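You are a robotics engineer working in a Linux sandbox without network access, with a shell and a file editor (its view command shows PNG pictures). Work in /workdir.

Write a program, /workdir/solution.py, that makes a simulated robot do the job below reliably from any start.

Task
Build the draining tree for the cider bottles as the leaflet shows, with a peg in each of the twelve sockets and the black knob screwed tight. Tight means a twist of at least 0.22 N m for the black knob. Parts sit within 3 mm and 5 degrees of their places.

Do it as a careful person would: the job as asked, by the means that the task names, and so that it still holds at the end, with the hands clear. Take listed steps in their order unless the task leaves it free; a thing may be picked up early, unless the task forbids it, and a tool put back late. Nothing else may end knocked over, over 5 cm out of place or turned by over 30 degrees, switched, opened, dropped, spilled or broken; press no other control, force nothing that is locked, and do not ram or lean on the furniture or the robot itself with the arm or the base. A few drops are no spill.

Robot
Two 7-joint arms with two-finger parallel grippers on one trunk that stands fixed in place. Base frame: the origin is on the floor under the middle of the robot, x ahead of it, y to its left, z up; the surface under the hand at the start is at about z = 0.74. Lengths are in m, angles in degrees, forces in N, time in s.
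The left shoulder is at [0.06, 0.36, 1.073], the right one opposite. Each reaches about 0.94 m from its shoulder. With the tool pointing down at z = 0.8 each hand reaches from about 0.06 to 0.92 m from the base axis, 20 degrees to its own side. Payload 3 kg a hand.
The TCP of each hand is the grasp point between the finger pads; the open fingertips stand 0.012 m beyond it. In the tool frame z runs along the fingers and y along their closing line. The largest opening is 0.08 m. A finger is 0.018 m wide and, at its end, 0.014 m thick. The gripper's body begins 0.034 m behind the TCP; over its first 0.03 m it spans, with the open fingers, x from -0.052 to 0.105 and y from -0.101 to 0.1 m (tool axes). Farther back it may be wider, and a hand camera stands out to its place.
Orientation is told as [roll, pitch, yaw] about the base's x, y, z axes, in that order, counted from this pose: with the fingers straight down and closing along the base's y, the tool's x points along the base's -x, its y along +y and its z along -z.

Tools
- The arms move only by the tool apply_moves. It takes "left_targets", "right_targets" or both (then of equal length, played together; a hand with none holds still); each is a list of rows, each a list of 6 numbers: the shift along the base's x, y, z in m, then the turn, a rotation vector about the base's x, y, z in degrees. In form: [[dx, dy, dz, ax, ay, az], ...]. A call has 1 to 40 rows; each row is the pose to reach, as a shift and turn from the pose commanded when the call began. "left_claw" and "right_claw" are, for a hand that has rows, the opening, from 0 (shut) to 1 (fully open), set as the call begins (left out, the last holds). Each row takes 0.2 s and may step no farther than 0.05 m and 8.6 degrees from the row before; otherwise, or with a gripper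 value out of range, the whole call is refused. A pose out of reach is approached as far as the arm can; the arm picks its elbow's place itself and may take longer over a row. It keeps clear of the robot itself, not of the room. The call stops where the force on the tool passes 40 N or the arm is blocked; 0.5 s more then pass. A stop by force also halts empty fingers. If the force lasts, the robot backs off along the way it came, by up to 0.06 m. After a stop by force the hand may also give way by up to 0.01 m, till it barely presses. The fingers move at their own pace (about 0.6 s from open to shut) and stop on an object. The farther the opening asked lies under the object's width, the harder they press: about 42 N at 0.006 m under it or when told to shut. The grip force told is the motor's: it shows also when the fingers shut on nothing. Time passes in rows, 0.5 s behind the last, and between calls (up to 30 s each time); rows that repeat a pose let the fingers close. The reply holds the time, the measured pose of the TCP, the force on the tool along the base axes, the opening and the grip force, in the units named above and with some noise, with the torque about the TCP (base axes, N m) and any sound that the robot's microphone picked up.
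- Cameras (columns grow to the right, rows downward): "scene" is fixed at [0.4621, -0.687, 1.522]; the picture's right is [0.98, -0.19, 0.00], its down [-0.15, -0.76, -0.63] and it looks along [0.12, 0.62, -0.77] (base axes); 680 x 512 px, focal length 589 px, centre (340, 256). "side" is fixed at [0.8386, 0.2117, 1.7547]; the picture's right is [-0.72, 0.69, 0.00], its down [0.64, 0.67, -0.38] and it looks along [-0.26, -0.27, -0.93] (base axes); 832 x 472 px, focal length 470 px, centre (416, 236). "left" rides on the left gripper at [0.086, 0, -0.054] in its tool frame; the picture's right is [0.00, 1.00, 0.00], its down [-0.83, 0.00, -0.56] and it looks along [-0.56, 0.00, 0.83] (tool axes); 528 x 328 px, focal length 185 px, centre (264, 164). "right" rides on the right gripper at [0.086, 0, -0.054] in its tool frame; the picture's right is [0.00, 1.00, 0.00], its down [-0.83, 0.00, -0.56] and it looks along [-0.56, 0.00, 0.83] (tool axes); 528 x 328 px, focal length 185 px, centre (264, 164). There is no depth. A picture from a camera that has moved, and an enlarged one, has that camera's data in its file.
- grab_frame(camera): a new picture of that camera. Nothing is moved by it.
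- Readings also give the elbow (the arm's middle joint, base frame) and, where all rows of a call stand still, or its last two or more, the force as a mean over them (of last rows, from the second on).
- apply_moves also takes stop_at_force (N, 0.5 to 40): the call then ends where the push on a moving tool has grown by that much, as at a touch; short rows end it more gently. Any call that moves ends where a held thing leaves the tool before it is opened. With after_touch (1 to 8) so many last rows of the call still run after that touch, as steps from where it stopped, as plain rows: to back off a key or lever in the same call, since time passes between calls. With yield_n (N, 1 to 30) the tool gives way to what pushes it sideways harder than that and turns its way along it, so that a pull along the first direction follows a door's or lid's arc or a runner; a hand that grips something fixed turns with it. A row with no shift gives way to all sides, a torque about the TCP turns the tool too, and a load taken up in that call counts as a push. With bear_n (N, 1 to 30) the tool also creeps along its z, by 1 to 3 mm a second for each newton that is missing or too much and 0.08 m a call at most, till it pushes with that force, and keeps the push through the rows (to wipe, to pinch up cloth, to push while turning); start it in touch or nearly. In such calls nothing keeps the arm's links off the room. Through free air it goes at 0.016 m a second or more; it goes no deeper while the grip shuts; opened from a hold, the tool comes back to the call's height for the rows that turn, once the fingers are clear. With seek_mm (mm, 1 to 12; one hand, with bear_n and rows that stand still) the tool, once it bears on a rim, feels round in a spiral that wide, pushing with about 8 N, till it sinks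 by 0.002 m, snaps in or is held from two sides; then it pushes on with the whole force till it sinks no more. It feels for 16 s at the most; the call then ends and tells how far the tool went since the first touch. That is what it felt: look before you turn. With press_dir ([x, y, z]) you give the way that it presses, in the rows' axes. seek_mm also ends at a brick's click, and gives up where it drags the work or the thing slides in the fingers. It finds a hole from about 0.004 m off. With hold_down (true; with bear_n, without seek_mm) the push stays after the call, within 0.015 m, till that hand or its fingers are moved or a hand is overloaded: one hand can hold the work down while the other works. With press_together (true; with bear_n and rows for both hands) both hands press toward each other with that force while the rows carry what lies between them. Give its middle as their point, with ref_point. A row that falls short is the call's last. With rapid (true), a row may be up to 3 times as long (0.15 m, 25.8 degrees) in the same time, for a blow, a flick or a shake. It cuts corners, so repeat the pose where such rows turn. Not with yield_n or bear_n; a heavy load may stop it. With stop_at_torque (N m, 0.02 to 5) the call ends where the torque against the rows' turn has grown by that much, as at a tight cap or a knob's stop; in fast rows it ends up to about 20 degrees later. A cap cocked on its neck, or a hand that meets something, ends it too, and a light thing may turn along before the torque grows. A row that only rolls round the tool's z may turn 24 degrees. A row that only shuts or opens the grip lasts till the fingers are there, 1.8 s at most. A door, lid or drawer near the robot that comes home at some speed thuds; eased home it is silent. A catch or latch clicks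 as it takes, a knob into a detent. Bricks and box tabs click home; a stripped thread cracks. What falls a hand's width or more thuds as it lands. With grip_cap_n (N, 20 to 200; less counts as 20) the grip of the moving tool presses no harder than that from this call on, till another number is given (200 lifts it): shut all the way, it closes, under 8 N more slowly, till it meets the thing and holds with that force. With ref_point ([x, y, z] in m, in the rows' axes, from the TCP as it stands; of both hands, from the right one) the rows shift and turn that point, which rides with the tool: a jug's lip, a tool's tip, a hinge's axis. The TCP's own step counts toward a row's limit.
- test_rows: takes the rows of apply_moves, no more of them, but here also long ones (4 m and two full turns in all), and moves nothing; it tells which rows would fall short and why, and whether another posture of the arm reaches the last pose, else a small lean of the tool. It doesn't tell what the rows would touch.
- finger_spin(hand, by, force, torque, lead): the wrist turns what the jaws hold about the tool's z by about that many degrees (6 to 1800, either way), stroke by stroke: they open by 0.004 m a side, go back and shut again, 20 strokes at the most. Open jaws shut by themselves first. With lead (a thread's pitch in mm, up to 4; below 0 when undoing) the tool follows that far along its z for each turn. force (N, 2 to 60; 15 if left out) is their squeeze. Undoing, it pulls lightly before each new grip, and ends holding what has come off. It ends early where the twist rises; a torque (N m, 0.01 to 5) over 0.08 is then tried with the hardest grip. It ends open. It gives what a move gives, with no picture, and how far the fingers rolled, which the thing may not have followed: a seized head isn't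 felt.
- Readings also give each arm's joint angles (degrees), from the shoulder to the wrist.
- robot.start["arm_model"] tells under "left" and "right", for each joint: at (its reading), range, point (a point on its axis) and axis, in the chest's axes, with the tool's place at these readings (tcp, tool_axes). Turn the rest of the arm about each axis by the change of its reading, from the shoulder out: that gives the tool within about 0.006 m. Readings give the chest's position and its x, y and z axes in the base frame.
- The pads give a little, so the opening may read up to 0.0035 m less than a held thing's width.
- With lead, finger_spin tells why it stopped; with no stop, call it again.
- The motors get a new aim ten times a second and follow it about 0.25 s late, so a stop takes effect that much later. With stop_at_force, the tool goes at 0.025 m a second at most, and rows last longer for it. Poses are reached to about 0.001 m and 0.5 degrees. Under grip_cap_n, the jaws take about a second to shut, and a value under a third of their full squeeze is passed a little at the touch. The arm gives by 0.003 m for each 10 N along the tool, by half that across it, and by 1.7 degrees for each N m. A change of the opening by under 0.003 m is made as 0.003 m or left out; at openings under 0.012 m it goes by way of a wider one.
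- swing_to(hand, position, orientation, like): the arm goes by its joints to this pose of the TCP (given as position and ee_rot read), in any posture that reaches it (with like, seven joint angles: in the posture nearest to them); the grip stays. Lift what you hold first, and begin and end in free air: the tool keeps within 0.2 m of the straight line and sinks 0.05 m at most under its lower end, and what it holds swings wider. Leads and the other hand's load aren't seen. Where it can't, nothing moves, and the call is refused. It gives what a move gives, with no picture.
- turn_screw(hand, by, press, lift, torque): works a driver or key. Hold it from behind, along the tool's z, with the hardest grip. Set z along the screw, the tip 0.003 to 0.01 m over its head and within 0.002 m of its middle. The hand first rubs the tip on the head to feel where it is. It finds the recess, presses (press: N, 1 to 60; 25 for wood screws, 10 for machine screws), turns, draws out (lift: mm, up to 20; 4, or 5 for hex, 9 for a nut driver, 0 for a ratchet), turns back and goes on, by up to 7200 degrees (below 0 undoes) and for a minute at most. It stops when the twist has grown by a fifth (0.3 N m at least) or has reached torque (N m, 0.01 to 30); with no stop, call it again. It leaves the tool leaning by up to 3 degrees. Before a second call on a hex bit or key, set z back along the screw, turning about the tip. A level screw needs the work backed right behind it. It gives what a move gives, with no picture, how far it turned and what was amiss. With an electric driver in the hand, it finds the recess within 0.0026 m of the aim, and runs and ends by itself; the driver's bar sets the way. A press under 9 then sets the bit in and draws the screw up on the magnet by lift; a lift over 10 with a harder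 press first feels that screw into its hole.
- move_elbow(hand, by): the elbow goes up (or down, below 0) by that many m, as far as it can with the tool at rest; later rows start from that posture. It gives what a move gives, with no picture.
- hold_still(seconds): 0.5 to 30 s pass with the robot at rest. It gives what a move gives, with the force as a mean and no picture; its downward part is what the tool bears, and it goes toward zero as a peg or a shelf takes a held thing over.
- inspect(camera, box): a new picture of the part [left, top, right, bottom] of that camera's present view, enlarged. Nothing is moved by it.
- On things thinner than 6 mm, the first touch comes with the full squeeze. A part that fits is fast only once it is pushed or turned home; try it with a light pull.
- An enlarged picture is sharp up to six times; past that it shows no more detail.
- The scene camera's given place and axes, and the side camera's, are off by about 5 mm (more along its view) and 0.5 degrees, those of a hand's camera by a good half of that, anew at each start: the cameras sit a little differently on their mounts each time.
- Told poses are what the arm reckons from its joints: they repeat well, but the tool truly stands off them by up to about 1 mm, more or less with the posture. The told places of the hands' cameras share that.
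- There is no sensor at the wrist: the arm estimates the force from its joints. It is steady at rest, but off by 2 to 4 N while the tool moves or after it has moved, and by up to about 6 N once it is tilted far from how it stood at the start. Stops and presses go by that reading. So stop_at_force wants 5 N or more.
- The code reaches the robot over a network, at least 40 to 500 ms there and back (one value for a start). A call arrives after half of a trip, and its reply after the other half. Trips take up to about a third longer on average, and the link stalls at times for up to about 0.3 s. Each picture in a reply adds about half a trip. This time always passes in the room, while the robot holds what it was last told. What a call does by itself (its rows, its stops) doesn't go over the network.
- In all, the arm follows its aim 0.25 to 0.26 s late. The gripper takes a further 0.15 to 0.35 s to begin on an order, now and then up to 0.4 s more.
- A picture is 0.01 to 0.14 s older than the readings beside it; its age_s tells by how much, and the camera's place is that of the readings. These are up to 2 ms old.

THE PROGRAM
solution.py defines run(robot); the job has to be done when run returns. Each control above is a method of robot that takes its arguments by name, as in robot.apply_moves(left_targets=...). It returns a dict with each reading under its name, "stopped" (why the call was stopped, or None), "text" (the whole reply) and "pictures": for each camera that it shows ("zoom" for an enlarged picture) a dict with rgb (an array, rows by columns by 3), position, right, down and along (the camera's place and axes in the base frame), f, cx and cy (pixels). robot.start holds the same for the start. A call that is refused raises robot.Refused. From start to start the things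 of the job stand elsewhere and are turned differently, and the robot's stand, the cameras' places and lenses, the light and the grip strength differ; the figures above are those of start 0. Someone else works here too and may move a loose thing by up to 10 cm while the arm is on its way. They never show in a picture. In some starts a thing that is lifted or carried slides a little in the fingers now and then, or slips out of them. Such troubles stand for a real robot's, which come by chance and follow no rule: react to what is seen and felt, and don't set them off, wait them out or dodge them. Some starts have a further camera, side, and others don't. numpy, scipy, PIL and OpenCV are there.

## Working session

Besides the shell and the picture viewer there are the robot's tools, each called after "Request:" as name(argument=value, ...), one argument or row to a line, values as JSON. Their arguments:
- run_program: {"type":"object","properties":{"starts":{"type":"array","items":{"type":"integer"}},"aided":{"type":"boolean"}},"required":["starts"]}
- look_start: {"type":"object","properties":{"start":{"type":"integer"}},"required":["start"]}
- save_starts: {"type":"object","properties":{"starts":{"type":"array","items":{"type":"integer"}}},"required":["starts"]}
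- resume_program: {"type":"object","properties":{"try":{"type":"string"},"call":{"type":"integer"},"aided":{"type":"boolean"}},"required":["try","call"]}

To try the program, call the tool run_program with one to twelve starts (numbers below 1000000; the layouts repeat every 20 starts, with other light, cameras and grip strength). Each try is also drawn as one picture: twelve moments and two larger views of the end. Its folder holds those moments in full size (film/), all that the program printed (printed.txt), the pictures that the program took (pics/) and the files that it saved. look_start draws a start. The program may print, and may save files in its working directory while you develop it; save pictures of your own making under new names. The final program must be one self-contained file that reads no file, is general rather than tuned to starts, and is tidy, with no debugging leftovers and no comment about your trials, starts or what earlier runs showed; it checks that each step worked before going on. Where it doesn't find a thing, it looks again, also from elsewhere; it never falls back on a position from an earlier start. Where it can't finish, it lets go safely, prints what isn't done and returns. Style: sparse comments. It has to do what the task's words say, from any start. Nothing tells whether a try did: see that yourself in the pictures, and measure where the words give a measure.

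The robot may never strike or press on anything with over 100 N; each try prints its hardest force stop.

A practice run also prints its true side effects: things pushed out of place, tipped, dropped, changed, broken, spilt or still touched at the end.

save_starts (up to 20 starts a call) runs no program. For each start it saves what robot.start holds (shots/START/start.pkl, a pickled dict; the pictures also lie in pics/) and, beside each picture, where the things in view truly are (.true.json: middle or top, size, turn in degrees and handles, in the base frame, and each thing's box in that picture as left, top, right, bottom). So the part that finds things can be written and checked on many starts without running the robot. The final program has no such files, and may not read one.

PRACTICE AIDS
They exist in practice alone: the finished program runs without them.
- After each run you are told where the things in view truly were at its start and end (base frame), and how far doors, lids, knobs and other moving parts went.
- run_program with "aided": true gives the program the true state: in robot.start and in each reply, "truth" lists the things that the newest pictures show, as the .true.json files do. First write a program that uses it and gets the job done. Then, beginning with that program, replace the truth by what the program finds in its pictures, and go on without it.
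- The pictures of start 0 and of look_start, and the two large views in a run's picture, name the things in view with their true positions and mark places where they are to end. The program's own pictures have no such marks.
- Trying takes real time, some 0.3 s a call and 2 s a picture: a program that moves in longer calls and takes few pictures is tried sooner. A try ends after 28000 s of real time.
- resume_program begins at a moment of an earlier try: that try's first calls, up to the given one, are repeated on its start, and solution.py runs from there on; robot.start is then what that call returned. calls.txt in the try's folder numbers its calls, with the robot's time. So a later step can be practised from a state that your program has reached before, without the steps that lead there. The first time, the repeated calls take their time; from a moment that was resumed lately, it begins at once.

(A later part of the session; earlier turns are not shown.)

```bash
cd /workdir && cat src/c_vision.py src/n_scene.py; cat t35.py; cat src/z_debug.py
```

```text
# ---------------------------------------------------------------- pictures

EDGE_BIAS = 0.5


class View:
    """A picture with its camera's pose, and the bodies that may hide things in it."""

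    def __init__(self, picture, camera, gain=1.0, blockers=()):
        self.rgb = np.asarray(picture["rgb"], np.float32) * np.float32(gain)
        self.f, self.centre = picture["f"], np.array([picture["cx"], picture["cy"]])
        self.size = np.array(self.rgb.shape[1::-1])
        self.camera, self.eye, self.blockers = camera, camera[:3, 3], list(blockers)
        self.smooth, self.maps = cv2.GaussianBlur(self.rgb, (0, 0), 0.8), {}

    def project(self, points):
        q = (points - self.eye) @ self.camera[:3, :3]
        return self.centre + self.f * q[..., :2] / np.maximum(q[..., 2:], 1e-4)

    def ray(self, pixels):
        return unit((pixels - self.centre) / self.f @ self.camera[:3, :2].T + self.camera[:3, 2])

    def ground(self, pixels, z):
        rays = self.ray(pixels)
        return self.eye + rays * (z - self.eye[2]) / np.minimum(rays[..., 2:], -1e-3)

    def inside(self, pixels, border=0):
        return ((pixels > border) & (pixels < self.size - border)).all(-1)

    def sees(self, points):
        seen = self.inside(self.project(points), 3)
        rays, distance = unit(points - self.eye), norm(points - self.eye)
        for body in self.blockers:
            eye = apply(inv(body.T), self.eye)
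            local = rays @ body.T[:3, :3]
            near = seen & (norm(np.cross(local, body.shape.middle - eye)) < body.shape.radius)
            if near.any():
                seen[near] = body.shape.hits(eye, local[near]) > distance[near]
        return seen

    def overlooks(self, points):
        """Whether the camera looks down on the points steeply enough to tell their place."""
        return unit(self.eye - points)[..., 2] > 0.45

    def without(self, *things):
        view = copy(self)
        view.blockers = [b for b in self.blockers if not any(b is t for t in things)]
        return view

    def colour_map(self, colour):
        if colour not in self.maps:
            self.maps[colour] = colour(self.smooth).astype(np.float32)
        return self.maps[colour]

    def outline(self, shape, T):
        points, out = shape.outline(apply(inv(T), self.eye))
        seen = self.sees(apply(T, points + 0.001 * out)) & self.sees(apply(T, points - 0.001 * out))
        return points[seen], out[seen]

    def lattice(self):
        return np.stack(np.meshgrid(*[np.arange(2, n, 4.0) for n in self.size]), -1)

    def coverage(self, colour):
        """The colour map, and which of its pixels aren't hidden."""
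        points = self.ground(self.lattice(), TABLE + 0.002)
        seen = self.sees(points.reshape(-1, 3)).reshape(points.shape[:2])
        return self.colour_map(colour), cv2.resize(seen.astype(np.float32), tuple(self.size))


def sample(image, pixels):
    pixels = np.clip(pixels - 0.5, -10, 5000).astype(np.float32)
    return cv2.remap(image, pixels[..., 0], pixels[..., 1], cv2.INTER_LINEAR, borderMode=cv2.BORDER_REPLICATE)


def contrast(a, b):
    """From 0 to 1: how plainly two colours differ."""
    difference = np.square(a - b).sum(-1)
    return difference / (difference + np.square(0.04 * (a + b).sum(-1) / 2 + 5))


def vote(views, shape, T, shifts, band):
    """For each shift of the pose: how well the shape's colour ends in an edge at its outline."""
    total, count = np.zeros(len(shifts)), 0
    for view in views:
        points, out = view.outline(shape, T)
        if len(points):
            every = slice(None, None, 1 + len(points) // 170)
            inner, outer = (view.project(apply(T, (points + b * out)[every]) + shifts[:, None]) for b in (-band, band))
            colour = view.colour_map(shape.colour)
            edge = contrast(sample(view.smooth, inner), sample(view.smooth, outer))
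            total += (sample(colour, inner) * (1 + edge) - shape.alike * sample(colour, outer)).sum(1) / 2
            count += inner.shape[1]
    return total / (count + 10)


def sweep(views, shape, poses, shifts, band=0.002, penalty=0.0):
    """The best of the poses and shifts, and its vote."""
    votes = np.array([vote(views, shape, T, shifts, band) for T in poses]) - penalty
    i, j = np.unravel_index(votes.argmax(), votes.shape)
    return pose(shifts[j]) @ poses[i], votes[i, j]


def grid(reach, step, a=(1, 0, 0), b=(0, 1, 0)):
    t = np.arange(-round(reach / step), round(reach / step) + 1) * step
    return (t[:, None, None] * np.array(a) + t[None, :, None] * np.array(b)).reshape(-1, 3)


def find_edges(view, shape, pixels, normals, reach):
    """How far along each normal the shape's edge lies, and whether there is one."""
    step, pad = 0.5, 8
    t = np.arange(-int(reach / step) - pad, int(reach / step) + pad + 1) * step
    lines = pixels[:, None] + t[:, None] * normals[:, None]
    across = normals[:, None, ::-1] * [1, -1]
    profile = sum(sample(view.rgb, lines + k * across) for k in (-1.2, 0, 1.2)) / 3
    slope = norm(gaussian_filter1d(profile, 1.0 / step, axis=1, order=1)) / step
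    colour = shape.colour(gaussian_filter1d(profile, 0.7 / step, axis=1))
    score = np.sqrt(slope) * (0.3 + 0.7 * np.maximum(np.roll(colour, 5, 1) - shape.alike * np.roll(colour, -5, 1), 0))
    score *= (slope >= np.roll(slope, 1, 1)) & (slope > np.roll(slope, -1, 1)) & (slope > 1.5)
    score *= 1 - 0.5 * (t / t[-1]) ** 2
    i, j = np.arange(len(pixels)), score[:, pad:-pad].argmax(1) + pad
    a, b, c = slope[i, j - 1], slope[i, j], slope[i, j + 1]
    return t[j] + step * 0.5 * (a - c) / np.minimum(a - 2 * b + c, -1e-6), score[i, j] > 0.5


def fit(views, parts, sigma, frame, reaches=(0.003, 0.002, 0.001, 0.0006)):
    """Moves the (shape, pose) parts as one, about frame, till their outlines lie on the edges.

    sigma tells how far they may shift (m) and turn (degrees). All edges may also seem a little wider
    or narrower. Returns the motion and the share of the visible outline that lies on an edge.
    """
    def motion(z):
        return frame @ pose(z[:3] * sigma[:3], rot(z[3:] * sigma[3:])) @ inv(frame)

    sigma, z = np.array(sigma, float), np.zeros(6)
    for reach in reaches:
        M, nudged = motion(z), [motion(z + 1e-3 * e) for e in np.eye(6)]
        gaps, slopes, slack, wanted = [], [], [], 0
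        for view in views:
            for shape, T in parts:
                points, out = view.outline(shape, M @ T)
                if len(points) == 0:
                    continue
                pixels = view.project(apply(M @ T, points))
                normals = unit(view.project(apply(M @ T, points + 1e-4 * out)) - pixels)
                scale = view.f / np.median(norm(apply(M @ T, points) - view.eye))
                offset, found = find_edges(view, shape, pixels, normals, max(2.0, reach * scale))
                moved = np.stack([view.project(apply(N @ T, points)) - pixels for N in nudged], 2)
                slopes.append((moved * normals[..., None]).sum(1)[found] / 1e-3)
                gaps.append(offset[found])
                slack.append(np.full(found.sum(), max(1.0, shape.rough * scale)))
                wanted += len(points)
        if sum(map(len, gaps)) < 8:
            return M, 0.0
        gaps, J, slack = np.concatenate(gaps), np.vstack(slopes), np.concatenate(slack)
        J, z, step = np.column_stack([J, np.full(len(J), EDGE_BIAS)]), np.append(z, 0), np.zeros(7)
        for _ in range(8):
            error = J @ step - gaps
            spread = max(0.4, 1.48 * np.median(np.abs(error)))
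            weight = 1 / (1 + (error / (1.5 * spread)) ** 2) ** 2 / (8 * spread ** 2)
            step = np.linalg.solve(J.T @ (weight[:, None] * J) + np.eye(7), J.T @ (weight * gaps) - z)
        z = (z + step)[:6]
    return motion(z), (np.abs(J @ step - gaps) < slack).sum() / max(wanted, 30)


MOUNT = pose([0.086, 0, -0.054], rot([0, -34.2, 0]) @ rot([0, 0, 90]))


def mount_from_pads(picture, gap, gain):
    """The hand camera's pose in the tool frame, and how well the finger pads bear it out."""
    view = View(picture, MOUNT, gain)
    flat = grid(0.01, 0.001, MOUNT[:3, 0], MOUNT[:3, 1])
    shifts = np.vstack([flat + d * MOUNT[:3, 2] for d in np.arange(-0.012, 0.0121, 0.0015)])
    T, _ = sweep([view], pads(gap), [np.eye(4)], shifts, 0.001)
    M, share = fit([view], [(pads(gap), T)], [0.003] * 3 + [0.2] * 3, MOUNT, (0.0015, 0.001, 0.0006, 0.0005))
    return inv(M @ T) @ MOUNT, share


# ---------------------------------------------------------------- searching the table

CELL = 0.004
FLOOR = np.dstack(np.broadcast_arrays(np.arange(0.15, 1.2, CELL)[:, None], np.arange(-0.8, 0.85, CELL), 0.0))
TABLE_COLOUR = np.array([85.0, 105.0, 118.0])
TABLE_SIZE = np.array([0.7, 1.25])

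# height and radius of the patch of colour, yaws to try, width of the band across the outline
Looks = namedtuple("Looks", "height radius yaws band")
LOOKS = {
    "dish": Looks(0.02, 0.105, [0], 0.006),
    "block": Looks(0.03, 0.05, range(0, 180, 6), 0.004),
    "hub": Looks(0.03, 0.03, range(0, 60, 10), 0.003),
    "spacer": Looks(0.025, 0.014, [0], 0.003),
    "washer": Looks(0.008, 0.016, [0], 0.003),
    "knob": Looks(0.025, 0.019, [0], 0.003),
}


def white_balance(view):
    points = grid(0.2, 0.02, (1, 0, 0), (0, 2, 0)) + [0.65, 0, TABLE]
    rgb = sample(view.rgb, view.project(points[view.sees(points)])[None])[0]
    cool = excess(rgb, 2, 0)
    return TABLE_COLOUR / np.median(rgb[cool >= np.median(cool)], 0)


def plan_view(views, colour, height):
    """The colour's strength over the table's cells, as far as the views show them."""
    total, weight = 0, 1e-3
    for view in views:
        pixels = view.project(FLOOR + (TABLE + height) * UP)
        strength, seen = (sample(m, pixels) for m in view.coverage(colour))
        seen *= view.inside(pixels)
        total, weight = total + strength * seen, weight + seen
    return total / weight


def table_bounds(views):
    top = plan_view(views, table_colour, 0) > 0.5
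    rows, columns = (np.flatnonzero(n > 0.08 * n.max()) for n in (top.sum(1), top.sum(0)))
    low, high = FLOOR[rows[0], columns[0], :2], FLOOR[rows[-1], columns[-1], :2]
    return low, np.maximum(high, low + TABLE_SIZE)


def patches(views, colour, height, radius, allowed, count):
    """Centres of the strongest patches of that colour and size."""
    strength = plan_view(views, colour, height).astype(np.float32)
    sigma = 0.6 * radius / CELL
    peaks = cv2.GaussianBlur(strength, (0, 0), sigma) - cv2.GaussianBlur(strength, (0, 0), 1.7 * sigma)
    peaks *= allowed
    for _ in range(count):
        best = np.unravel_index(peaks.argmax(), peaks.shape)
        if peaks[best] < 0.03:
            return
        yield FLOOR[best] + TABLE * UP
        peaks *= norm(FLOOR - FLOOR[best]) > 1.2 * radius


def search(views, kind, allowed, count=5):
    """Places where a thing of that kind may stand, as (vote, pose), the likeliest first."""
    shape, looks, found = SHAPES[kind], LOOKS[kind], []
    for centre in patches(views, shape.colour, looks.height, looks.radius, allowed, count):
        shifts = grid(0.012 + looks.radius / 3, looks.band * 0.7)
        T, score = sweep(views, shape, [pose(centre) @ spin(a) for a in looks.yaws], shifts, looks.band)
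        found.append((score, T))
    return sorted(found, key=lambda f: -f[0])


def search_leaflet(views, far_edge):
    found, shape = [], SHAPES["leaflet"]
    for x in far_edge - np.array([0.18, 0.3, 0.42]):
        for y in np.arange(-0.36, 0.4, 0.12):
            poses = [pose([x, y, TABLE]) @ spin(a) @ LEAFLET_LEAN for a in range(-20, 21, 5)]
            found.append(sweep(views, shape, poses, grid(0.06, 0.012), 0.012))
    T = max(found, key=lambda f: f[1])[0]
    return sweep(views, shape, [T @ inv(LEAFLET_LEAN) @ spin(a) @ LEAFLET_LEAN for a in range(-4, 5)],
                 grid(0.024, 0.004), 0.004)


# ---------------------------------------------------------------- what is where

COUNTS = {"dish": 1, "block": 2, "hub": 2, "spacer": 1, "washer": 1, "knob": 1}
FOOTPRINT = {"dish": 0.125, "block": 0.055, "hub": 0.04}
LYING_LEANS = {"hub": [65, 126], "knob": [70, 105]}


class Seat:
    """A place for a part: local is the place's pose on base; lean and roll tell how the part is to lie there.

    The part meets the rod or hole at entry above the place and is in when it is within play of it.
    Only turns about its axis by multiples of period are as good, or any if that is 0.
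    With a guide, the place turns on the base as that thing does.
    """

    def __init__(self, base, local, entry=0.01, play=0.03, period=0, lean=0, roll=None, guide=None):
        self.base, self.local, self.entry, self.play = base, local, entry, play
        self.period, self.lean, self.roll, self.guide = period, lean, roll, guide

    @property
    def T(self):
        turn = yaw_of(inv(self.base.T) @ self.guide.T) if self.guide else 0
        return self.base.T @ self.local @ spin(turn) if self.base else self.local

    def tool_pose(self, kind, grip):
        """Where the tool is in the place, with the part in that grip. With no roll given, the fingers close level."""
        roll = np.degrees(np.arctan2(grip[0, 1], grip[1, 1])) if self.roll is None else self.roll
        return lying(kind, self.lean, roll) @ grip if self.lean else grip


class Scene:
    def __init__(self):
        self.all, self.stack = [], []
        self.dish = self.rod = self.bounds = None
        self.rod_measured = False

    @property
    def things(self):
        """Those whose place is known."""
        return [t for t in self.all if not t.lost and not (t.base and t.base.lost)]

    @property
    def rod_top(self):
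        return apply(self.dish.T, [0, 0, ROD_TOP])

    def add(self, kind):
        """A thing that is still to be found, with all that it carries."""
        thing = Thing(kind, pose([0.55, 0, TABLE]))
        thing.lost = True
        self.all.append(thing)
        if kind == "dish":
            self.dish, self.rod = thing, Thing("rod", thing.T, thing)
            self.all += [self.rod, Thing("boss", thing.T, thing)]
        elif kind == "block":
            self.all += [Thing("peg", thing.T @ hole, thing) for hole in HOLES]
        return thing

    def carried(self, thing):
        """The thing and all that it carries."""
        return [thing] + [c for t in self.all if t.base is thing for c in self.carried(t)]

    def loose(self, kind):
        tree = self.carried(self.dish)
        return [t for t in self.all if t.kind == kind and t not in tree]

    def occupant(self, seat):
        carried = [t for t in self.all if t.base is seat.base and t.kind in GRASPS]
        return next((t for t in carried if norm((t.T - seat.T)[:3, 3]) < 0.004), None)

    def pegs_over(self, part):
        """The tree's pegs that may keep a hand from the part, the nearest first."""
        tree = [t for t in self.carried(self.dish) if t.kind == "peg"]
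        distances = {t: norm((apply(t.T, PEG_LENGTH * UP) - part.middle)[:2]) for t in tree}
        return sorted((t for t in tree if distances[t] < 0.12), key=distances.get)

    def shift(self, thing, T):
        motion = T @ inv(thing.T)
        for t in self.carried(thing):
            t.T = motion @ t.T

    def cells(self, margin=0.0):
        low, high = self.bounds
        return ((FLOOR[..., :2] > low + margin) & (FLOOR[..., :2] < high - margin)).all(-1)

    def perches(self):
        """Heights over the table at which a fallen part may lie, with their cells: also among a hub's sockets."""
        yield 0, self.cells(0.018)
        for hub in [t for t in self.stack if t.kind == "hub"]:
            yield hub.T[2, 3] + 0.038 - TABLE, norm(FLOOR[..., :2] - hub.T[:2, 3]) < 0.07

    def free_cells(self, ignored):
        cells = self.cells()
        for t in self.things:
            if t.kind in FOOTPRINT and t is not ignored:
                cells &= norm(FLOOR[..., :2] - t.T[:2, 3]) > FOOTPRINT[t.kind]
        return cells

    def empty_holes(self, peg):
        pegs = [t.points for t in self.things if t.kind == "peg" and t is not peg]
        seats = [Seat(t, hole, BLOCK[2] - hole[2, 3], 0.02) for t in self.things if t.kind == "block" for hole in HOLES]
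        return [s for s in seats if all(norm(p[:, :2] - s.T[:2, 3]).min() > 0.013 for p in pegs)]

    def free_spots(self, part):
        cells = FLOOR[self.cells(0.09)]
        taken = np.vstack([t.points for t in self.things if t is not part]) * [1, 1, 0]
        cost = 10 * np.maximum(0.11 - cKDTree(taken).query(cells)[0], 0) + norm(cells - [0.52, 0, 0])
        for _ in range(4):
            spot = cells[cost.argmin()]
            yield pose(spot + (TABLE + 0.003) * UP)
            cost[norm(cells - spot) < 0.13] = np.inf

    def stations(self, part, before=None):
        """Sets of seats on which the part can be put down to be taken anew: upright, lying, or as it lay before."""
        spots = list(self.free_spots(part))
        yield self.empty_holes(part) if part.kind == "peg" else [Seat(None, T) for T in spots]
        for lean in LYING_LEANS.get(part.kind, [90]) if part.askew else []:
            yield [Seat(None, T, lean=side * lean) for T in spots for side in (1, -1)]
        if before is not None:
            roll = np.degrees(np.arctan2(before[2, 1], -before[2, 0]))
            yield [Seat(None, rise(0.003) @ T, 0.03, 0.06, lean=lean_of(before), roll=roll) for T in spots]


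# ---------------------------------------------------------------- both arms

class Arms:
    def __init__(self, robot, scene):
        reading = dict(robot.start)
        self.hands, self.scene = [Hand(robot, name, reading) for name in HANDS], scene
        self.aim = self.hands[0].chain, self.hands[0].q

    def other(self, hand):
        return self.hands[hand is self.hands[0]]

    def obstacles(self, hand):
        """The things that this hand has to keep clear of, and balls that stand for the rest of the robot."""
        other = self.other(hand)
        robot = [(*h.chain.points[1] - depth * UP, 0.13 if h is other else 0.1)
                 for h in self.hands for depth in (0.1, 0.2, 0.3)] + [(*other.chain.points[1], 0.175)]
        if other.parked:
            forearm = other.chain.links(other.q[None])[0]
            grip = apply(other.T, [(0, y, z) for y in (-0.06, 0, 0.06) for z in (-0.05, -0.13)] + [(0.06, 0, -0.06)])
            robot += [(*p, 0.1) for p in (*np.linspace(other.chain.points[1], forearm[0], 5), *forearm, *grip)]
        return [t for t in self.scene.things if t is not hand.held], robot

    def room(self, hand):
        return Room(*self.obstacles(hand), self.scene.bounds[1][0])

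    def go(self, hand, posture):
        """Takes the hand to a posture, clear of all things and with the other hand out of the way."""
        other = self.other(hand)
        if not other.parked:
            self.travel(other, other.parking)
        self.aim = hand.chain, posture
        self.travel(hand, posture)

    def shun(self):
        """Has the planning turn from the posture that a hand was last sent to."""
        chain, posture = self.aim
        chain.shunned.append(posture)

    def travel(self, hand, posture):
        def space(postures):
            return np.column_stack([room.space(hand.chain, postures, hand.gap, load) for room in rooms])

        things, robot = self.obstacles(hand)
        rooms = Room(things, far_edge=self.scene.bounds[1][0]), Room([], robot)
        load = hand.held.balls_at(hand.hold)[::3] if hand.held else None
        way = route(hand.chain, space, hand.q, posture, hand.rest)
        if way is None:
            raise Trouble("there is no free way for the arm")
        for stop in way:
            hand.swing(stop)
import sys,time,pickle
from lib import *
import lib
np.set_printoptions(precision=1,suppress=True,linewidth=200)
def load(run,n):
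    V,name,T0,_,_,_,M,share,who=pickle.load(open(f'runs/{run}/fit{n:03d}.pkl','rb')); views=[]
    for v in V:
        v['rgb']=cv2.imdecode(v['rgb'],1); B=[Thing(k,T) if isinstance(k,str) else Body(gripper(k),T) for k,T in v['blockers']]
        views.append(View(v,v['camera'],1.0,B))
    return views,M@T0[0]
S=SHAPES['hub']
CASES=[('039_start7',n,118) for n in (66,72,78,102,112,116,118)]
import re
for run in ('039_start14','039_start2'):
    L=[(int(m[1]),float(m[2]),float(m[3])) for m in re.finditer(r'fit#(\d+) examine hub share ([\d.]+).* at\[ *[\d.]+ +[-\d.]+ +([\d.]+)',open(f'runs/{run}/log.txt').read())]
    CASES+=[(run,n,n) for n,s,z in L if s>0.55 and z>820]
def cands(views,allowed,perch,rolls,lifts):
    looks=LOOKS['hub']; out=[]
    for centre in patches(views,S.colour,perch+looks.height,looks.radius,allowed,4):
        shifts=np.vstack([grid(0.012+looks.radius/3,0.003 if len(lifts)==1 else 0.0045)+(perch+l)*UP for l in lifts])
        for lean in RESTING_LEANS['hub']:
            for roll in rolls if lean%180 else [0]:
                T,s=sweep(views,S,[pose(centre)@spin(a)@lying('hub',lean,roll) for a in (range(0,360,20) if lean%180 else looks.yaws)],shifts,looks.band); out.append((s,T))
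    return sorted(out,key=lambda f:-f[0])
if __name__=='__main__':
  for rolls,lifts in eval(sys.argv[1]):
    for run,n,k in CASES:
        V,_=load(run,n); Tt=load(run,k)[1]; mid=apply(Tt,S.middle); t=time.process_time()
        F=cands(V,norm(FLOOR[...,:2]-mid[:2]-0.008)<0.04,0.068,rolls,lifts)[:12]; t1=time.process_time()-t
        R=[fit_freely(V,S,[climb(V,S,T)]) for _,T in F]
        print(rolls,lifts,run,n,f'true share {fit_freely(V,S,[Tt])[1]:.2f}',' '.join(f"{s:.2f}"+'*'*bool(T[:3,2]@Tt[:3,2]>0.99 and norm(apply(T,S.middle)-mid)<0.003) for T,s in R),f'{t1:.0f}s {time.process_time()-t:.0f}s',flush=True)


# ---- debugging layer (not part of the final program)
import time as _time, pickle as _pickle, sys as _sys, traceback as _tb
np.set_printoptions(precision=1, suppress=True, linewidth=200)
_LOG = open('log.txt', 'w', buffering=1); _JOB = [None]; _N = [0]; _T0 = _time.time(); _CALLS = [0]; _FITS = []
def _rd(): return _JOB[0].hands[0].reading
def _log(*a): print(f"[{_rd()['time_s']:.0f}|{_CALLS[0]}]" if _JOB[0] else '', *a, file=_LOG)
def _truth(T, shape):
    tr = _rd().get('truth') or []
    if len(shape.edges) or not tr: return ''
    c = apply(T, [0, 0, 0.033] if len(shape.cylinders) > 8 else shape.middle if shape is not SHAPES['dish'] and shape is not SHAPES['rod'] else [0, 0, 0.116])
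    t = min(tr, key=lambda t: norm(c - t['centre']))
    return f" truth{(c - t['centre']) * 1000}" + (f" dyaw {wrap(yaw_of(T) - t['yaw'], 60):.1f}" if 'hub' in t['name'] else '') if norm(c - t['centre']) < 0.02 else ''
def _dump(views, shape, T0, T, share, who, sigma=None, frame=None):
    _N[0] += 1; name = next((n for n, s in SHAPES.items() if s is shape), 'pads' if len(shape.edges) else 'hub+'); D = inv(T0) @ T
    _log(f"  fit#{_N[0]} {who} {name} share {share:.2f} d{D[:3, 3] * 1000} r{rotvec(D[:3, :3])} at{T[:3, 3] * 1000} L{lean_of(T):.0f}" + _truth(T, shape))
    if not views: return
    _pickle.dump(([dict(rgb=cv2.imencode('.jpg', np.clip(v.rgb, 0, 255).astype(np.uint8), [1, 97])[1], f=v.f, cx=v.centre[0], cy=v.centre[1], camera=v.camera, blockers=[(getattr(b, 'kind', None) or b.shape.boxes[0][0][1] * 2, b.T) for b in v.blockers]) for v in views], name, [T0], sigma, frame, (), T @ inv(T0), share, who), open(f'fit{_N[0]:03d}.pkl', 'wb'))
    ims = []
    for v in views:
        im = np.clip(v.rgb, 0, 255)[:, :, ::-1].astype(np.uint8).copy()
        for u in v.project(apply(T, v.outline(shape, T)[0])): im[int(u[1]), int(u[0])] = (0, 255, 0)
        cv2.putText(im, f"{_N[0]} {who} {share:.2f}", (3, 14), 0, 0.5, (0, 255, 255), 1); ims.append(cv2.resize(im, (528, 328), interpolation=cv2.INTER_AREA))
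    cv2.imwrite(f'fit{_N[0]:03d}.jpg', np.hstack(ims))
_fit = fit
def fit(views, parts, sigma, frame, *a, **k):
    M, share = _fit(views, parts, sigma, frame, *a, **k); f = _sys._getframe(1)
    while f.f_code.co_name.startswith('<'): f = f.f_back
    if f.f_code.co_name == 'best': _FITS.append((share, M @ parts[0][1]))
    elif f.f_code.co_name == 'measure_rod' and len(views) == 2 and f.f_locals['start'].any(): pass
    elif f.f_code.co_name != 'fit_freely': _dump(views, parts[0][0], parts[0][1], M @ parts[0][1], share, f.f_code.co_name, sigma, frame)
    return M, share
_ff = fit_freely
def fit_freely(views, shape, poses, *a):
    T, share = _ff(views, shape, poses, *a); _dump(views, shape, poses[len(poses) // 2 if len(poses) == 7 else 0], T, share, _sys._getframe(1).f_code.co_name); return T, share
_sf = search_fallen
def search_fallen(views, kind, allowed, things, perch):
    t = _time.process_time(); found = _sf(views, kind, allowed, things, perch)
    _log(f"  search {kind} {len(views)} perch {perch:.2f} cpu {_time.process_time() - t:.1f}", ' '.join(f"{s:.2f}{(apply(T, SHAPES[kind].middle) * 1000).round().astype(int)}L{lean_of(T):.0f}" for s, T in found[:4]))
    if len(views) == 1 and found: _dump(views, SHAPES[kind], found[0][1], found[0][1], found[0][0], 'panorama')
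    return found
_mh = Eyes.measure_hold
def _jmh(self, view, hand):
    H = hand.hold; T0 = hand.held.T; _FITS.clear(); r = _mh(self, view, hand); D = hand.hold @ inv(H)
    share = min(_FITS, key=lambda f: np.abs(f[1] - hand.held.T).max())[0]
    _dump([view.without(hand.held)], hand.held.shape, T0, hand.held.T, share, 'measure_hold', None, hand.T)
    if norm(D[:3, 3]) > 0.0025 or norm(rotvec(D[:3, :3])) > 1.5: _log(f"SLID {hand.held.kind} {D[:3, 3] * 1000} {rotvec(D[:3, :3])} n{len(_FITS)}", ' '.join(f'{f[0]:.2f}' for f in _FITS[:9]))
    return r
Eyes.measure_hold = _jmh
class _Robot:
    def __init__(self, robot): self._r = robot; self.start = robot.start; self.Refused = robot.Refused
    def __getattr__(self, control):
        def call(**k):
            name = k.get('hand') or k.get('camera') or ('left' if 'left_targets' in k else 'right')
            try: r = getattr(self._r, control)(**k); _CALLS[0] += 1
            except self.Refused as e: _log('  REFUSED', control, str(e)[:300], 'q', np.array(_rd()[name + '_joint angles']), 'to', np.array(k.get('like', 0))); raise
            extra = [l[:110] for l in r['text'].split('\n') if l.startswith(('heard', 'fingers rolled', 'strokes'))]
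            if r['stopped'] or extra: _log(f"  {name} {control} {(r['stopped'] or '')[:75]} {extra or ''} p{np.array(r[name + '_position']) * 1000} gap {r[name + '_finger_gap']}")
            if control == 'swing_to' and not r['stopped'] and np.abs(np.array(r[name + '_joint angles']) - k['like']).max() > 20: _log('  posture off', np.array(r[name + '_joint angles']), np.array(k['like']))
            if k.get(name + '_claw') == 0: _log(f"  grip gap {r[name + '_finger_gap']}")
            return r
        return call
def _wrap(cls, name, show=lambda a, r: ''):
    f = getattr(cls, name)
    def g(self, *a, **k):
        t = _time.process_time()
        try: r = f(self, *a, **k)
        except Trouble as e:
            if not hasattr(e, 'told'): _log(f"{name}: TROUBLE {e}"); e.told = 1
            raise
        s = show(a, r)
        if s is not None: _log(f"{name} {s} cpu {_time.process_time() - t:.1f}")
        return r
    setattr(cls, name, g)
_sn = lambda S: (S[0].base.kind if S[0].base else f'table{S[0].lean}') if S else '-'
def _ps(a, p):
    if not p: return f'NONE to {_sn(a[1])}'
    G = inv(p.way.T) @ p.way.stroke[-1]; part = p.way.part
    return f"{'ASKEW ' * bool(part.askew)}{part.kind} to {_sn(a[1])} {p.hand.name} cost {p.cost:.2f} tilt {180 - lean_of(G):.0f} lean {180 - lean_of(p.way.stroke[-1]):.0f} h {G[2, 3] * 1000:.0f} w {p.grip.width * 1000:.0f} at{part.T[:3, 3] * 1000} q{p.posture.round()}"
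_wrap(Job, 'plan', _ps)
_wrap(Job, 'feed', lambda a, r: f"left {(a[0].T - a[1])[:3, 3] @ a[2] * 1000:.1f} F{a[0].reading[a[0].name + '_ft_force']}")
_wrap(Job, 'bring', lambda a, r: f"last {r[2] * 1000:.0f} q{a[0].q.round()} gap {a[0].gap}")
_wrap(Job, 'pick', lambda a, r: None if r else 'again')
_wrap(Job, 'set_down'); _wrap(Job, 'advance', lambda a, r: None); _wrap(Job, 'install', lambda a, r: None)
_wrap(Job, 'thread', lambda a, r: a[0] + ' ' + ' '.join(f"{yaw_of(t.T):.1f}" + _truth(t.T, t.shape) for t in _JOB[0].scene.stack if t.kind == 'hub'))
_wrap(Eyes, 'find', lambda a, r: a[0].kind)
_wrap(Eyes, 'recover', lambda a, r: f"{a[0].kind} {'LOST' if a[0].lost else 'found'} L{lean_of(a[0].T):.0f} at{a[0].middle * 1000}" + _truth(a[0].T, a[0].shape))
_wrap(Eyes, 'notice_moves', lambda a, r: 'MOVED' if r else None)
_wrap(Eyes, 'survey', lambda a, r: f"{_JOB[0].scene.bounds} " + ' '.join(f"{t.kind}{t.T[:2, 3] * 1000}" for t in _JOB[0].scene.things if t.kind != 'peg'))
_init = Job.__init__
def _jinit(self, robot): _init(self, robot); _JOB[0] = self
Job.__init__ = _jinit
_opt = Job.options
def _jopt(self, parts, goal):
    fallen = [p for p in parts if p.askew]
    if fallen:
        A = self.scene.all; _pickle.dump(dict(all=[(t.kind, t.T, A.index(t.base) if t.base else None, t.askew, t.lost) for t in A], part=A.index(fallen[0]), bounds=self.scene.bounds, q=[h.q for h in self.hands],
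            seat=(A.index(goal.base), goal.local, goal.entry, goal.play, goal.period)), open(f'plan{_CALLS[0]}.pkl', 'wb'))
    return _opt(self, parts, goal)
Job.options = _jopt
_run = run
def run(robot):
    try: _run(_Robot(robot))
    except Exception: _log('CRASH', ' < '.join(f'{f.name}:{f.lineno}' for f in _tb.extract_tb(_sys.exc_info()[2])[::-1] if f.name != 'g'), repr(_sys.exc_info()[1])); print('CRASH')
    finally: _log(f"real {_time.time() - _T0:.0f} cpu {_time.process_time():.0f}")
_route = route
def route(chain, space, start, goal, rest):
    t = _time.process_time(); way = _route(chain, space, start, goal, rest)
    if way is None or _time.process_time() - t > 3: _log(f"  route {None if way is None else len(way)} cpu {_time.process_time() - t:.1f}", space(np.array([start, goal])) * 1000)
    return way
```

```bash
cd /workdir && cat src/b_shapes.py src/a_math.py; cat mk.sh chk.sh
```

```text
# ---------------------------------------------------------------- colours

def ramp(value, low, high):
    return np.clip((value - low) / (high - low), 0, 1)


def excess(rgb, a, b):
    return (rgb[..., a] - rgb[..., b]) / (rgb[..., a] + rgb[..., b] + 10)


def red(rgb):
    return ramp(excess(rgb, 0, 1), 0.16, 0.3)


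def yellow(rgb):
    return ramp(excess(rgb, 1, 2) - 1.3 * np.abs(excess(rgb, 0, 1)), 0.06, 0.14)


def blue(rgb):
    return ramp(excess(rgb, 2, 1), 0.075, 0.13)


def black(rgb):
    return ramp(rgb.max(-1), 125, 80) * ramp(np.abs(excess(rgb, 0, 2)), 0.14, 0.07)


def dark(rgb):
    return ramp(rgb.max(-1), 110, 50)


def warm(rgb):
    return ramp(excess(rgb, 0, 2), -0.08, 0.02) * ramp(rgb[..., 0], 35, 70)


def enamel(rgb):
    return np.maximum(warm(rgb), ramp(rgb[..., 0], 120, 145))


def wood(rgb):
    return ramp(excess(rgb, 0, 2), 0.07, 0.15) * (1 - red(rgb))


def red_or_wood(rgb):
    return np.maximum(red(rgb), wood(rgb))


def table_colour(rgb):
    return ramp(excess(rgb, 2, 0), 0.03, 0.08)


def any_colour(rgb):
    return np.ones(rgb.shape[:-1], np.float32)


# ---------------------------------------------------------------- shapes

class Shape:
    """A union of cylinders (end, end, radius), boxes (low, high) and bare edges (end, end, way inward).

    alike tells how much the shape's colour just outside an edge speaks against that edge,
    rough how far the true edge may lie from the shape's.
    """

    def __init__(self, colour, cylinders=(), boxes=(), edges=(), spacing=0.0015, alike=1.0, rough=0.0005):
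        self.colour, self.spacing, self.alike, self.rough = colour, spacing, alike, rough
        self.edges = np.array(edges, float)
        self.cylinders = [(np.array(a, float), np.array(b, float), r) for a, b, r in cylinders]
        self.boxes = [(np.array(a, float), np.array(b, float)) for a, b in boxes]

    @cached_property
    def middle(self):
        return (self.balls[:, :3].min(0) + self.balls[:, :3].max(0)) / 2

    @cached_property
    def radius(self):
        return (norm(self.balls[:, :3] - self.middle) + self.balls[:, 3]).max() + 0.001

    @cached_property
    def balls(self):
        """Rows of (x, y, z, radius) that stand for the shape as an obstacle."""
        rows = []
        for a, b, r in self.cylinders:
            axis, length = unit(b - a), norm(b - a)
            e1 = unit(np.cross(axis, [0.3, 1, 0]))
            t = np.linspace(0, 2 * np.pi, int(1000 * r) + 2, endpoint=False)[:, None]
            ring = r * (np.cos(t) * e1 + np.sin(t) * np.cross(axis, e1))
            steps = int(length / 0.007) + 2
            if r < 0.01:
                rows += [[*(a + d * axis), r] for d in np.linspace(r, length - r, steps)]
            for centre in np.linspace(a, b, 2 if r < 0.01 else steps):
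                rows += [[*p, 0] for p in centre + ring]
        for low, high in self.boxes:
            ticks = [np.linspace(a, b, int((b - a) / (4 * self.spacing)) + 2) for a, b in zip(low, high)]
            rows += [[*p, 0] for p in np.stack(np.meshgrid(*ticks), -1).reshape(-1, 3)]
        return np.array(rows)

    def hits(self, eye, rays):
        """Distance at which each ray enters the shape."""
        first = np.full(len(rays), np.inf)
        for a, b, r in self.cylinders:
            axis, w = unit(b - a), eye - a
            h, rate = w @ axis, rays @ axis + 1e-12
            square, half = np.maximum(1 - rate ** 2, 1e-12), rays @ w - rate * h
            root = np.sqrt(np.maximum(half ** 2 - square * (w @ w - h * h - r * r), 0))
            caps = np.stack([-h / rate, (norm(b - a) - h) / rate])
            enter = np.maximum((-half - root) / square, caps.min(0))
            leave = np.minimum((-half + root) / square, caps.max(0))
            first = np.where((enter < leave) & (leave > 0), np.minimum(first, enter), first)
        for low, high in self.boxes:
            t = (np.stack([low, high])[:, None] - eye) / (rays + 1e-12)
            enter, leave = t.min(0).max(1), t.max(0).min(1)
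            first = np.where((enter < leave) & (leave > 0), np.minimum(first, enter), first)
        return first

    def outline(self, eye):
        """Points of the silhouette seen from eye, and the way outward at each."""
        points, tangents, inner = [], [], []

        def line(a, b, inside):
            n = np.clip(int(norm(b - a) / self.spacing), 1, 24)
            points.append(a + (np.arange(n)[:, None] + 0.5) / n * (b - a))
            tangents.append(np.tile(b - a, (n, 1)))
            inner.append(points[-1] + inside)

        for a, b, r in self.cylinders:
            axis = unit(b - a)
            w = eye - a - (eye - a) @ axis * axis + 1e-9
            e1 = unit(w)
            e2 = np.cross(axis, e1)
            c = min(r / norm(w), 1)
            for side in (1, -1):
                out = r * (c * e1 + side * np.sqrt(1 - c * c) * e2)
                line(a + out, b + out, -out)
            t = np.linspace(0, 2 * np.pi, int(2 * np.pi * r / self.spacing) + 6, endpoint=False)[:, None]
            for end in (a, b):
                points.append(end + r * (np.cos(t) * e1 + np.sin(t) * e2))
                tangents.append(np.cos(t) * e2 - np.sin(t) * e1)
                inner.append(np.tile(end, (len(t), 1)))
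        for low, high in self.boxes:
            for k, i, j in np.ndindex(3, 2, 2):
                a = low + (high - low) * np.roll([0, i, j], k)
                b = low + (high - low) * np.roll([1, i, j], k)
                line(a, b, (low + high - a - b) / 2)
        solid = sum(map(len, points))
        for edge in self.edges:
            line(*edge)
        points, tangents, inner = map(np.vstack, (points, tangents, inner))
        out = unit(np.cross(tangents, points - eye))
        out *= np.sign(((points - inner) * out).sum(1, keepdims=True))
        keep = np.isinf(self.hits(eye, unit(points + 0.0002 * out - eye)))
        keep &= np.isinf(self.hits(eye, unit(points + 0.001 * out - eye)))
        keep[solid:] = True
        return points[keep], out[keep]


def upright(*steps):
    return [((0, 0, low), (0, 0, high), r) for low, high, r in steps]


TABLE = 0.74
BOSS_TOP, SHOULDER, ROD_TOP = 0.030, 0.2125, 0.232
DISH_FLOOR, BLOCK = 0.0078, np.array([0.07, 0.044, 0.03])
BLOCK_TOP = BLOCK * [[1, 1, 1], [-1, 1, 1], [-1, -1, 1], [1, -1, 1]]
PEG_LENGTH, SOCKET_DEPTH = 0.11, 0.030
HEIGHTS = {"hub": 0.066, "spacer": 0.045, "washer": 0.010, "knob": 0.034}
LEAFLET_LEAN = pose(R=rot([0, 28.5, 0]))
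SOCKETS = [spin(60 * k) @ pose([0.0363, 0, 0.0342], rot([0, 35, 0])) for k in range(6)]
HOLES = [pose([x, y, 0.004]) for x in (-0.048, 0, 0.048) for y in (-0.024, 0.024)]

SHAPES = {
    "hub": Shape(red, upright((0, 0.066, 0.0129), (0, 0.005, 0.025))
                 + [(apply(S, [0, 0, -0.034]), S[:3, 3], 0.0083) for S in SOCKETS]),
    "spacer": Shape(blue, upright((0, 0.045, 0.013))),
    "washer": Shape(yellow, upright((0, 0.010, 0.017))),
    "knob": Shape(black, upright((0, 0.0192, 0.0119), (0.0192, 0.0318, 0.0194), (0.0318, 0.034, 0.017)), rough=0.0011),
    "peg": Shape(wood, upright((0.0017, 0.1083, 0.005), (0, PEG_LENGTH, 0.0037)), alike=0.6),
    "dish": Shape(enamel, upright((0.021, 0.022, 0.1088)), spacing=0.005),
    "rod": Shape(any_colour, upright((BOSS_TOP, SHOULDER, 0.006), (SHOULDER, 0.2315, 0.004)), alike=0),
    "boss": Shape(enamel, upright((DISH_FLOOR, BOSS_TOP, 0.018))),
    "block": Shape(wood, boxes=[(BLOCK * [-1, -1, 0], BLOCK)], spacing=0.003,
                   edges=[(a, b, (a + b) * [-1, -1, 0]) for a, b in zip(BLOCK_TOP, np.roll(BLOCK_TOP, 1, 0))]),
    "leaflet": Shape(warm, boxes=[((-0.001, -0.21, 0), (0.001, 0.21, 0.3))], spacing=0.005),
}
MOUTH = Shape(dark, upright((-0.0001, 0, 0.0062)), spacing=0.0007)


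def mirrored(boxes):
    return boxes + [((a[0], -b[1], a[2]), (b[0], -a[1], b[2])) for a, b in boxes]


PAD_CORNERS = np.array([[8.7, 0, 9.0], [8.7, 9.33, 9.0], [8.7, 9.33, -6.05],
                        [8.7, 8.17, -6.05], [-8.7, 8.17, -6.05], [-8.7, 0, -6.05]]) / 1000


def pads(gap):
    """The straight edges of the black finger pads, as the hand camera sees them."""
    edges = []
    for side in (1, -1):
        c = (PAD_CORNERS + [0, gap / 2, 0]) * [1, side, 1]
        for i, inward in ((0, (0, 0, -1)), (1, (0, -side, 0)), (3, (0, -side, 0)), (4, (1, 0, 0))):
            edges.append((0.88 * c[i] + 0.12 * c[i + 1], 0.12 * c[i] + 0.88 * c[i + 1], inward))
    return Shape(black, edges=edges, spacing=0.0005)


def gripper(gap):
    y = gap / 2
    fingers = [((-0.009, y, -0.006), (0.009, y + 0.014, 0.012)),
               ((-0.0105, y + 0.005, -0.02), (0.0105, y + 0.022, -0.006)),
               ((-0.0105, y, -0.036), (0.0105, y + 0.027, -0.02))]
    body = [((-0.021, -0.102, -0.11), (0.021, 0.102, -0.034)),
            ((-0.052, -0.015, -0.081), (-0.021, 0.015, -0.044)),
            ((0.021, -0.009, -0.102), (0.078, 0.009, -0.064)),
            ((-0.046, -0.046, -0.26), (0.046, 0.046, -0.105)),
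            ((-0.04, -0.1, -0.155), (0.04, 0.1, -0.1))]
    return Shape(any_colour, boxes=mirrored(fingers) + body, spacing=0.05)


Body = namedtuple("Body", "shape T")


class Thing:
    """Something on the table. base is what carries it; askew tells that it doesn't simply stand upright."""

    def __init__(self, kind, T, base=None):
        self.kind, self.shape, self.T, self.base = kind, SHAPES[kind], T, base
        self.askew = self.lost = False
        self.tries, self.dismissed = 0, []

    @property
    def bottom(self):
        """The thing that stands on the table and carries this one."""
        return self.base.bottom if self.base else self

    @property
    def points(self):
        return apply(self.T, self.shape.balls[:, :3])

    @property
    def middle(self):
        return apply(self.T, self.shape.middle)

    def balls_at(self, T):
        return np.column_stack([apply(T, self.shape.balls[:, :3]), self.shape.balls[:, 3]])


def with_pegs(hub, pegs):
    """One shape for a hub and the pegs in it."""
    cylinders = [(*apply(inv(hub.T) @ peg.T, [a, b]), r) for peg in pegs for a, b, r in peg.shape.cylinders]
    return Shape(red_or_wood, hub.shape.cylinders + cylinders, alike=0.6) if pegs else hub.shape


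def floor_under(points, things):
    """Height of the table, the dish or the block under each point."""
    floor = np.full(points.shape[:-1], TABLE)
    for thing in things:
        if thing.kind in ("dish", "block") and not thing.lost:
            local = apply(inv(thing.T), points)[..., :2]
            if thing.kind == "dish":
                floor += np.interp(norm(local), [0.095, 0.104, 0.108, 0.109], [DISH_FLOOR, 0.02, 0.02, 0])
            else:
                floor += BLOCK[2] * (np.abs(local) < BLOCK[:2]).all(-1)
    return floor
"""Builds the bottle draining tree: hub, six pegs, spacer, hub, washer, knob, six pegs."""
from collections import namedtuple
from copy import copy
from functools import cached_property
from itertools import product

import cv2
import numpy as np
from numpy.linalg import inv
from scipy.ndimage import gaussian_filter1d
from scipy.sparse.csgraph import dijkstra
from scipy.spatial import cKDTree
from scipy.spatial.transform import Rotation

HANDS = ("left", "right")
UP = np.array([0.0, 0.0, 1.0])
DOWNWARD = np.diag([-1.0, 1.0, -1.0])


# ---------------------------------------------------------------- geometry

def unit(v):
    v = np.asarray(v, float)
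    return v / np.maximum(np.linalg.norm(v, axis=-1, keepdims=True), 1e-12)


def norm(v):
    return np.linalg.norm(v, axis=-1)


def rot(vector):
    return Rotation.from_rotvec(np.array(vector, float), degrees=True).as_matrix()


def rotvec(R):
    return Rotation.from_matrix(R).as_rotvec(degrees=True)


def pose(p=(0, 0, 0), R=np.eye(3)):
    T = np.eye(4)
    T[:3, :3], T[:3, 3] = R, p
    return T


def apply(T, points):
    return np.asarray(points, float) @ T[:3, :3].T + T[:3, 3]


def spin(angle):
    return pose(R=rot([0, 0, angle]))


def rise(height):
    return pose([0, 0, height])


def tool(heading, tilt):
    """Fingers lean by tilt toward heading; a positive tilt lowers the camera's side."""
    return rot([0, 0, heading]) @ rot([0, -tilt, 0]) @ DOWNWARD


def yaw_of(T):
    return np.degrees(np.arctan2(T[1, 0], T[0, 0]))


def lean_of(T):
    return np.degrees(np.arccos(np.clip(T[2, 2], -1, 1)))


def level(T, z):
    return pose([T[0, 3], T[1, 3], z]) @ spin(yaw_of(T))


def along(direction, distances):
    """Shifts by each of the distances, as poses."""
    return np.array([pose(np.asarray(direction) * d) for d in distances])


def wrap(angle, period):
    return (angle + period / 2) % period - period / 2
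#!/bin/bash
# mk.sh [final | drop SEED MAX 'dict of chances']
cd /workdir; cat src/[a-y]_*.py > lib.py; cp lib.py solution.py
if [ "$1" != final ]; then cat src/z_debug.py >> solution.py; fi
if [ "$1" = drop ]; then cat src/z_drop.txt >> solution.py; echo "_SEED, _MAX = $2, $3; _P.update($4)" >> solution.py; fi
python3 -m py_compile solution.py
#!/bin/bash
# chk.sh NNN
cd /workdir; for d in runs/$1_*; do echo "== $d $(grep -h finger_spin $d/log.txt | tail -1 | grep -c 'torque asked') stops $(grep -c 'apply_moves stopped' $d/log.txt)"; grep -hE 'DROP|\] recover|plan ASKEW|TROUBLE|NONE|set_down|SLID|MOVED|CRASH|blocked|swing_to stopped|find |again' $d/log.txt | cut -c1-140; done
python3 mont.py v/end.png 4 0.6 $(for d in runs/$1_*; do ls $d/pics/*.png | tail -1; done)
```

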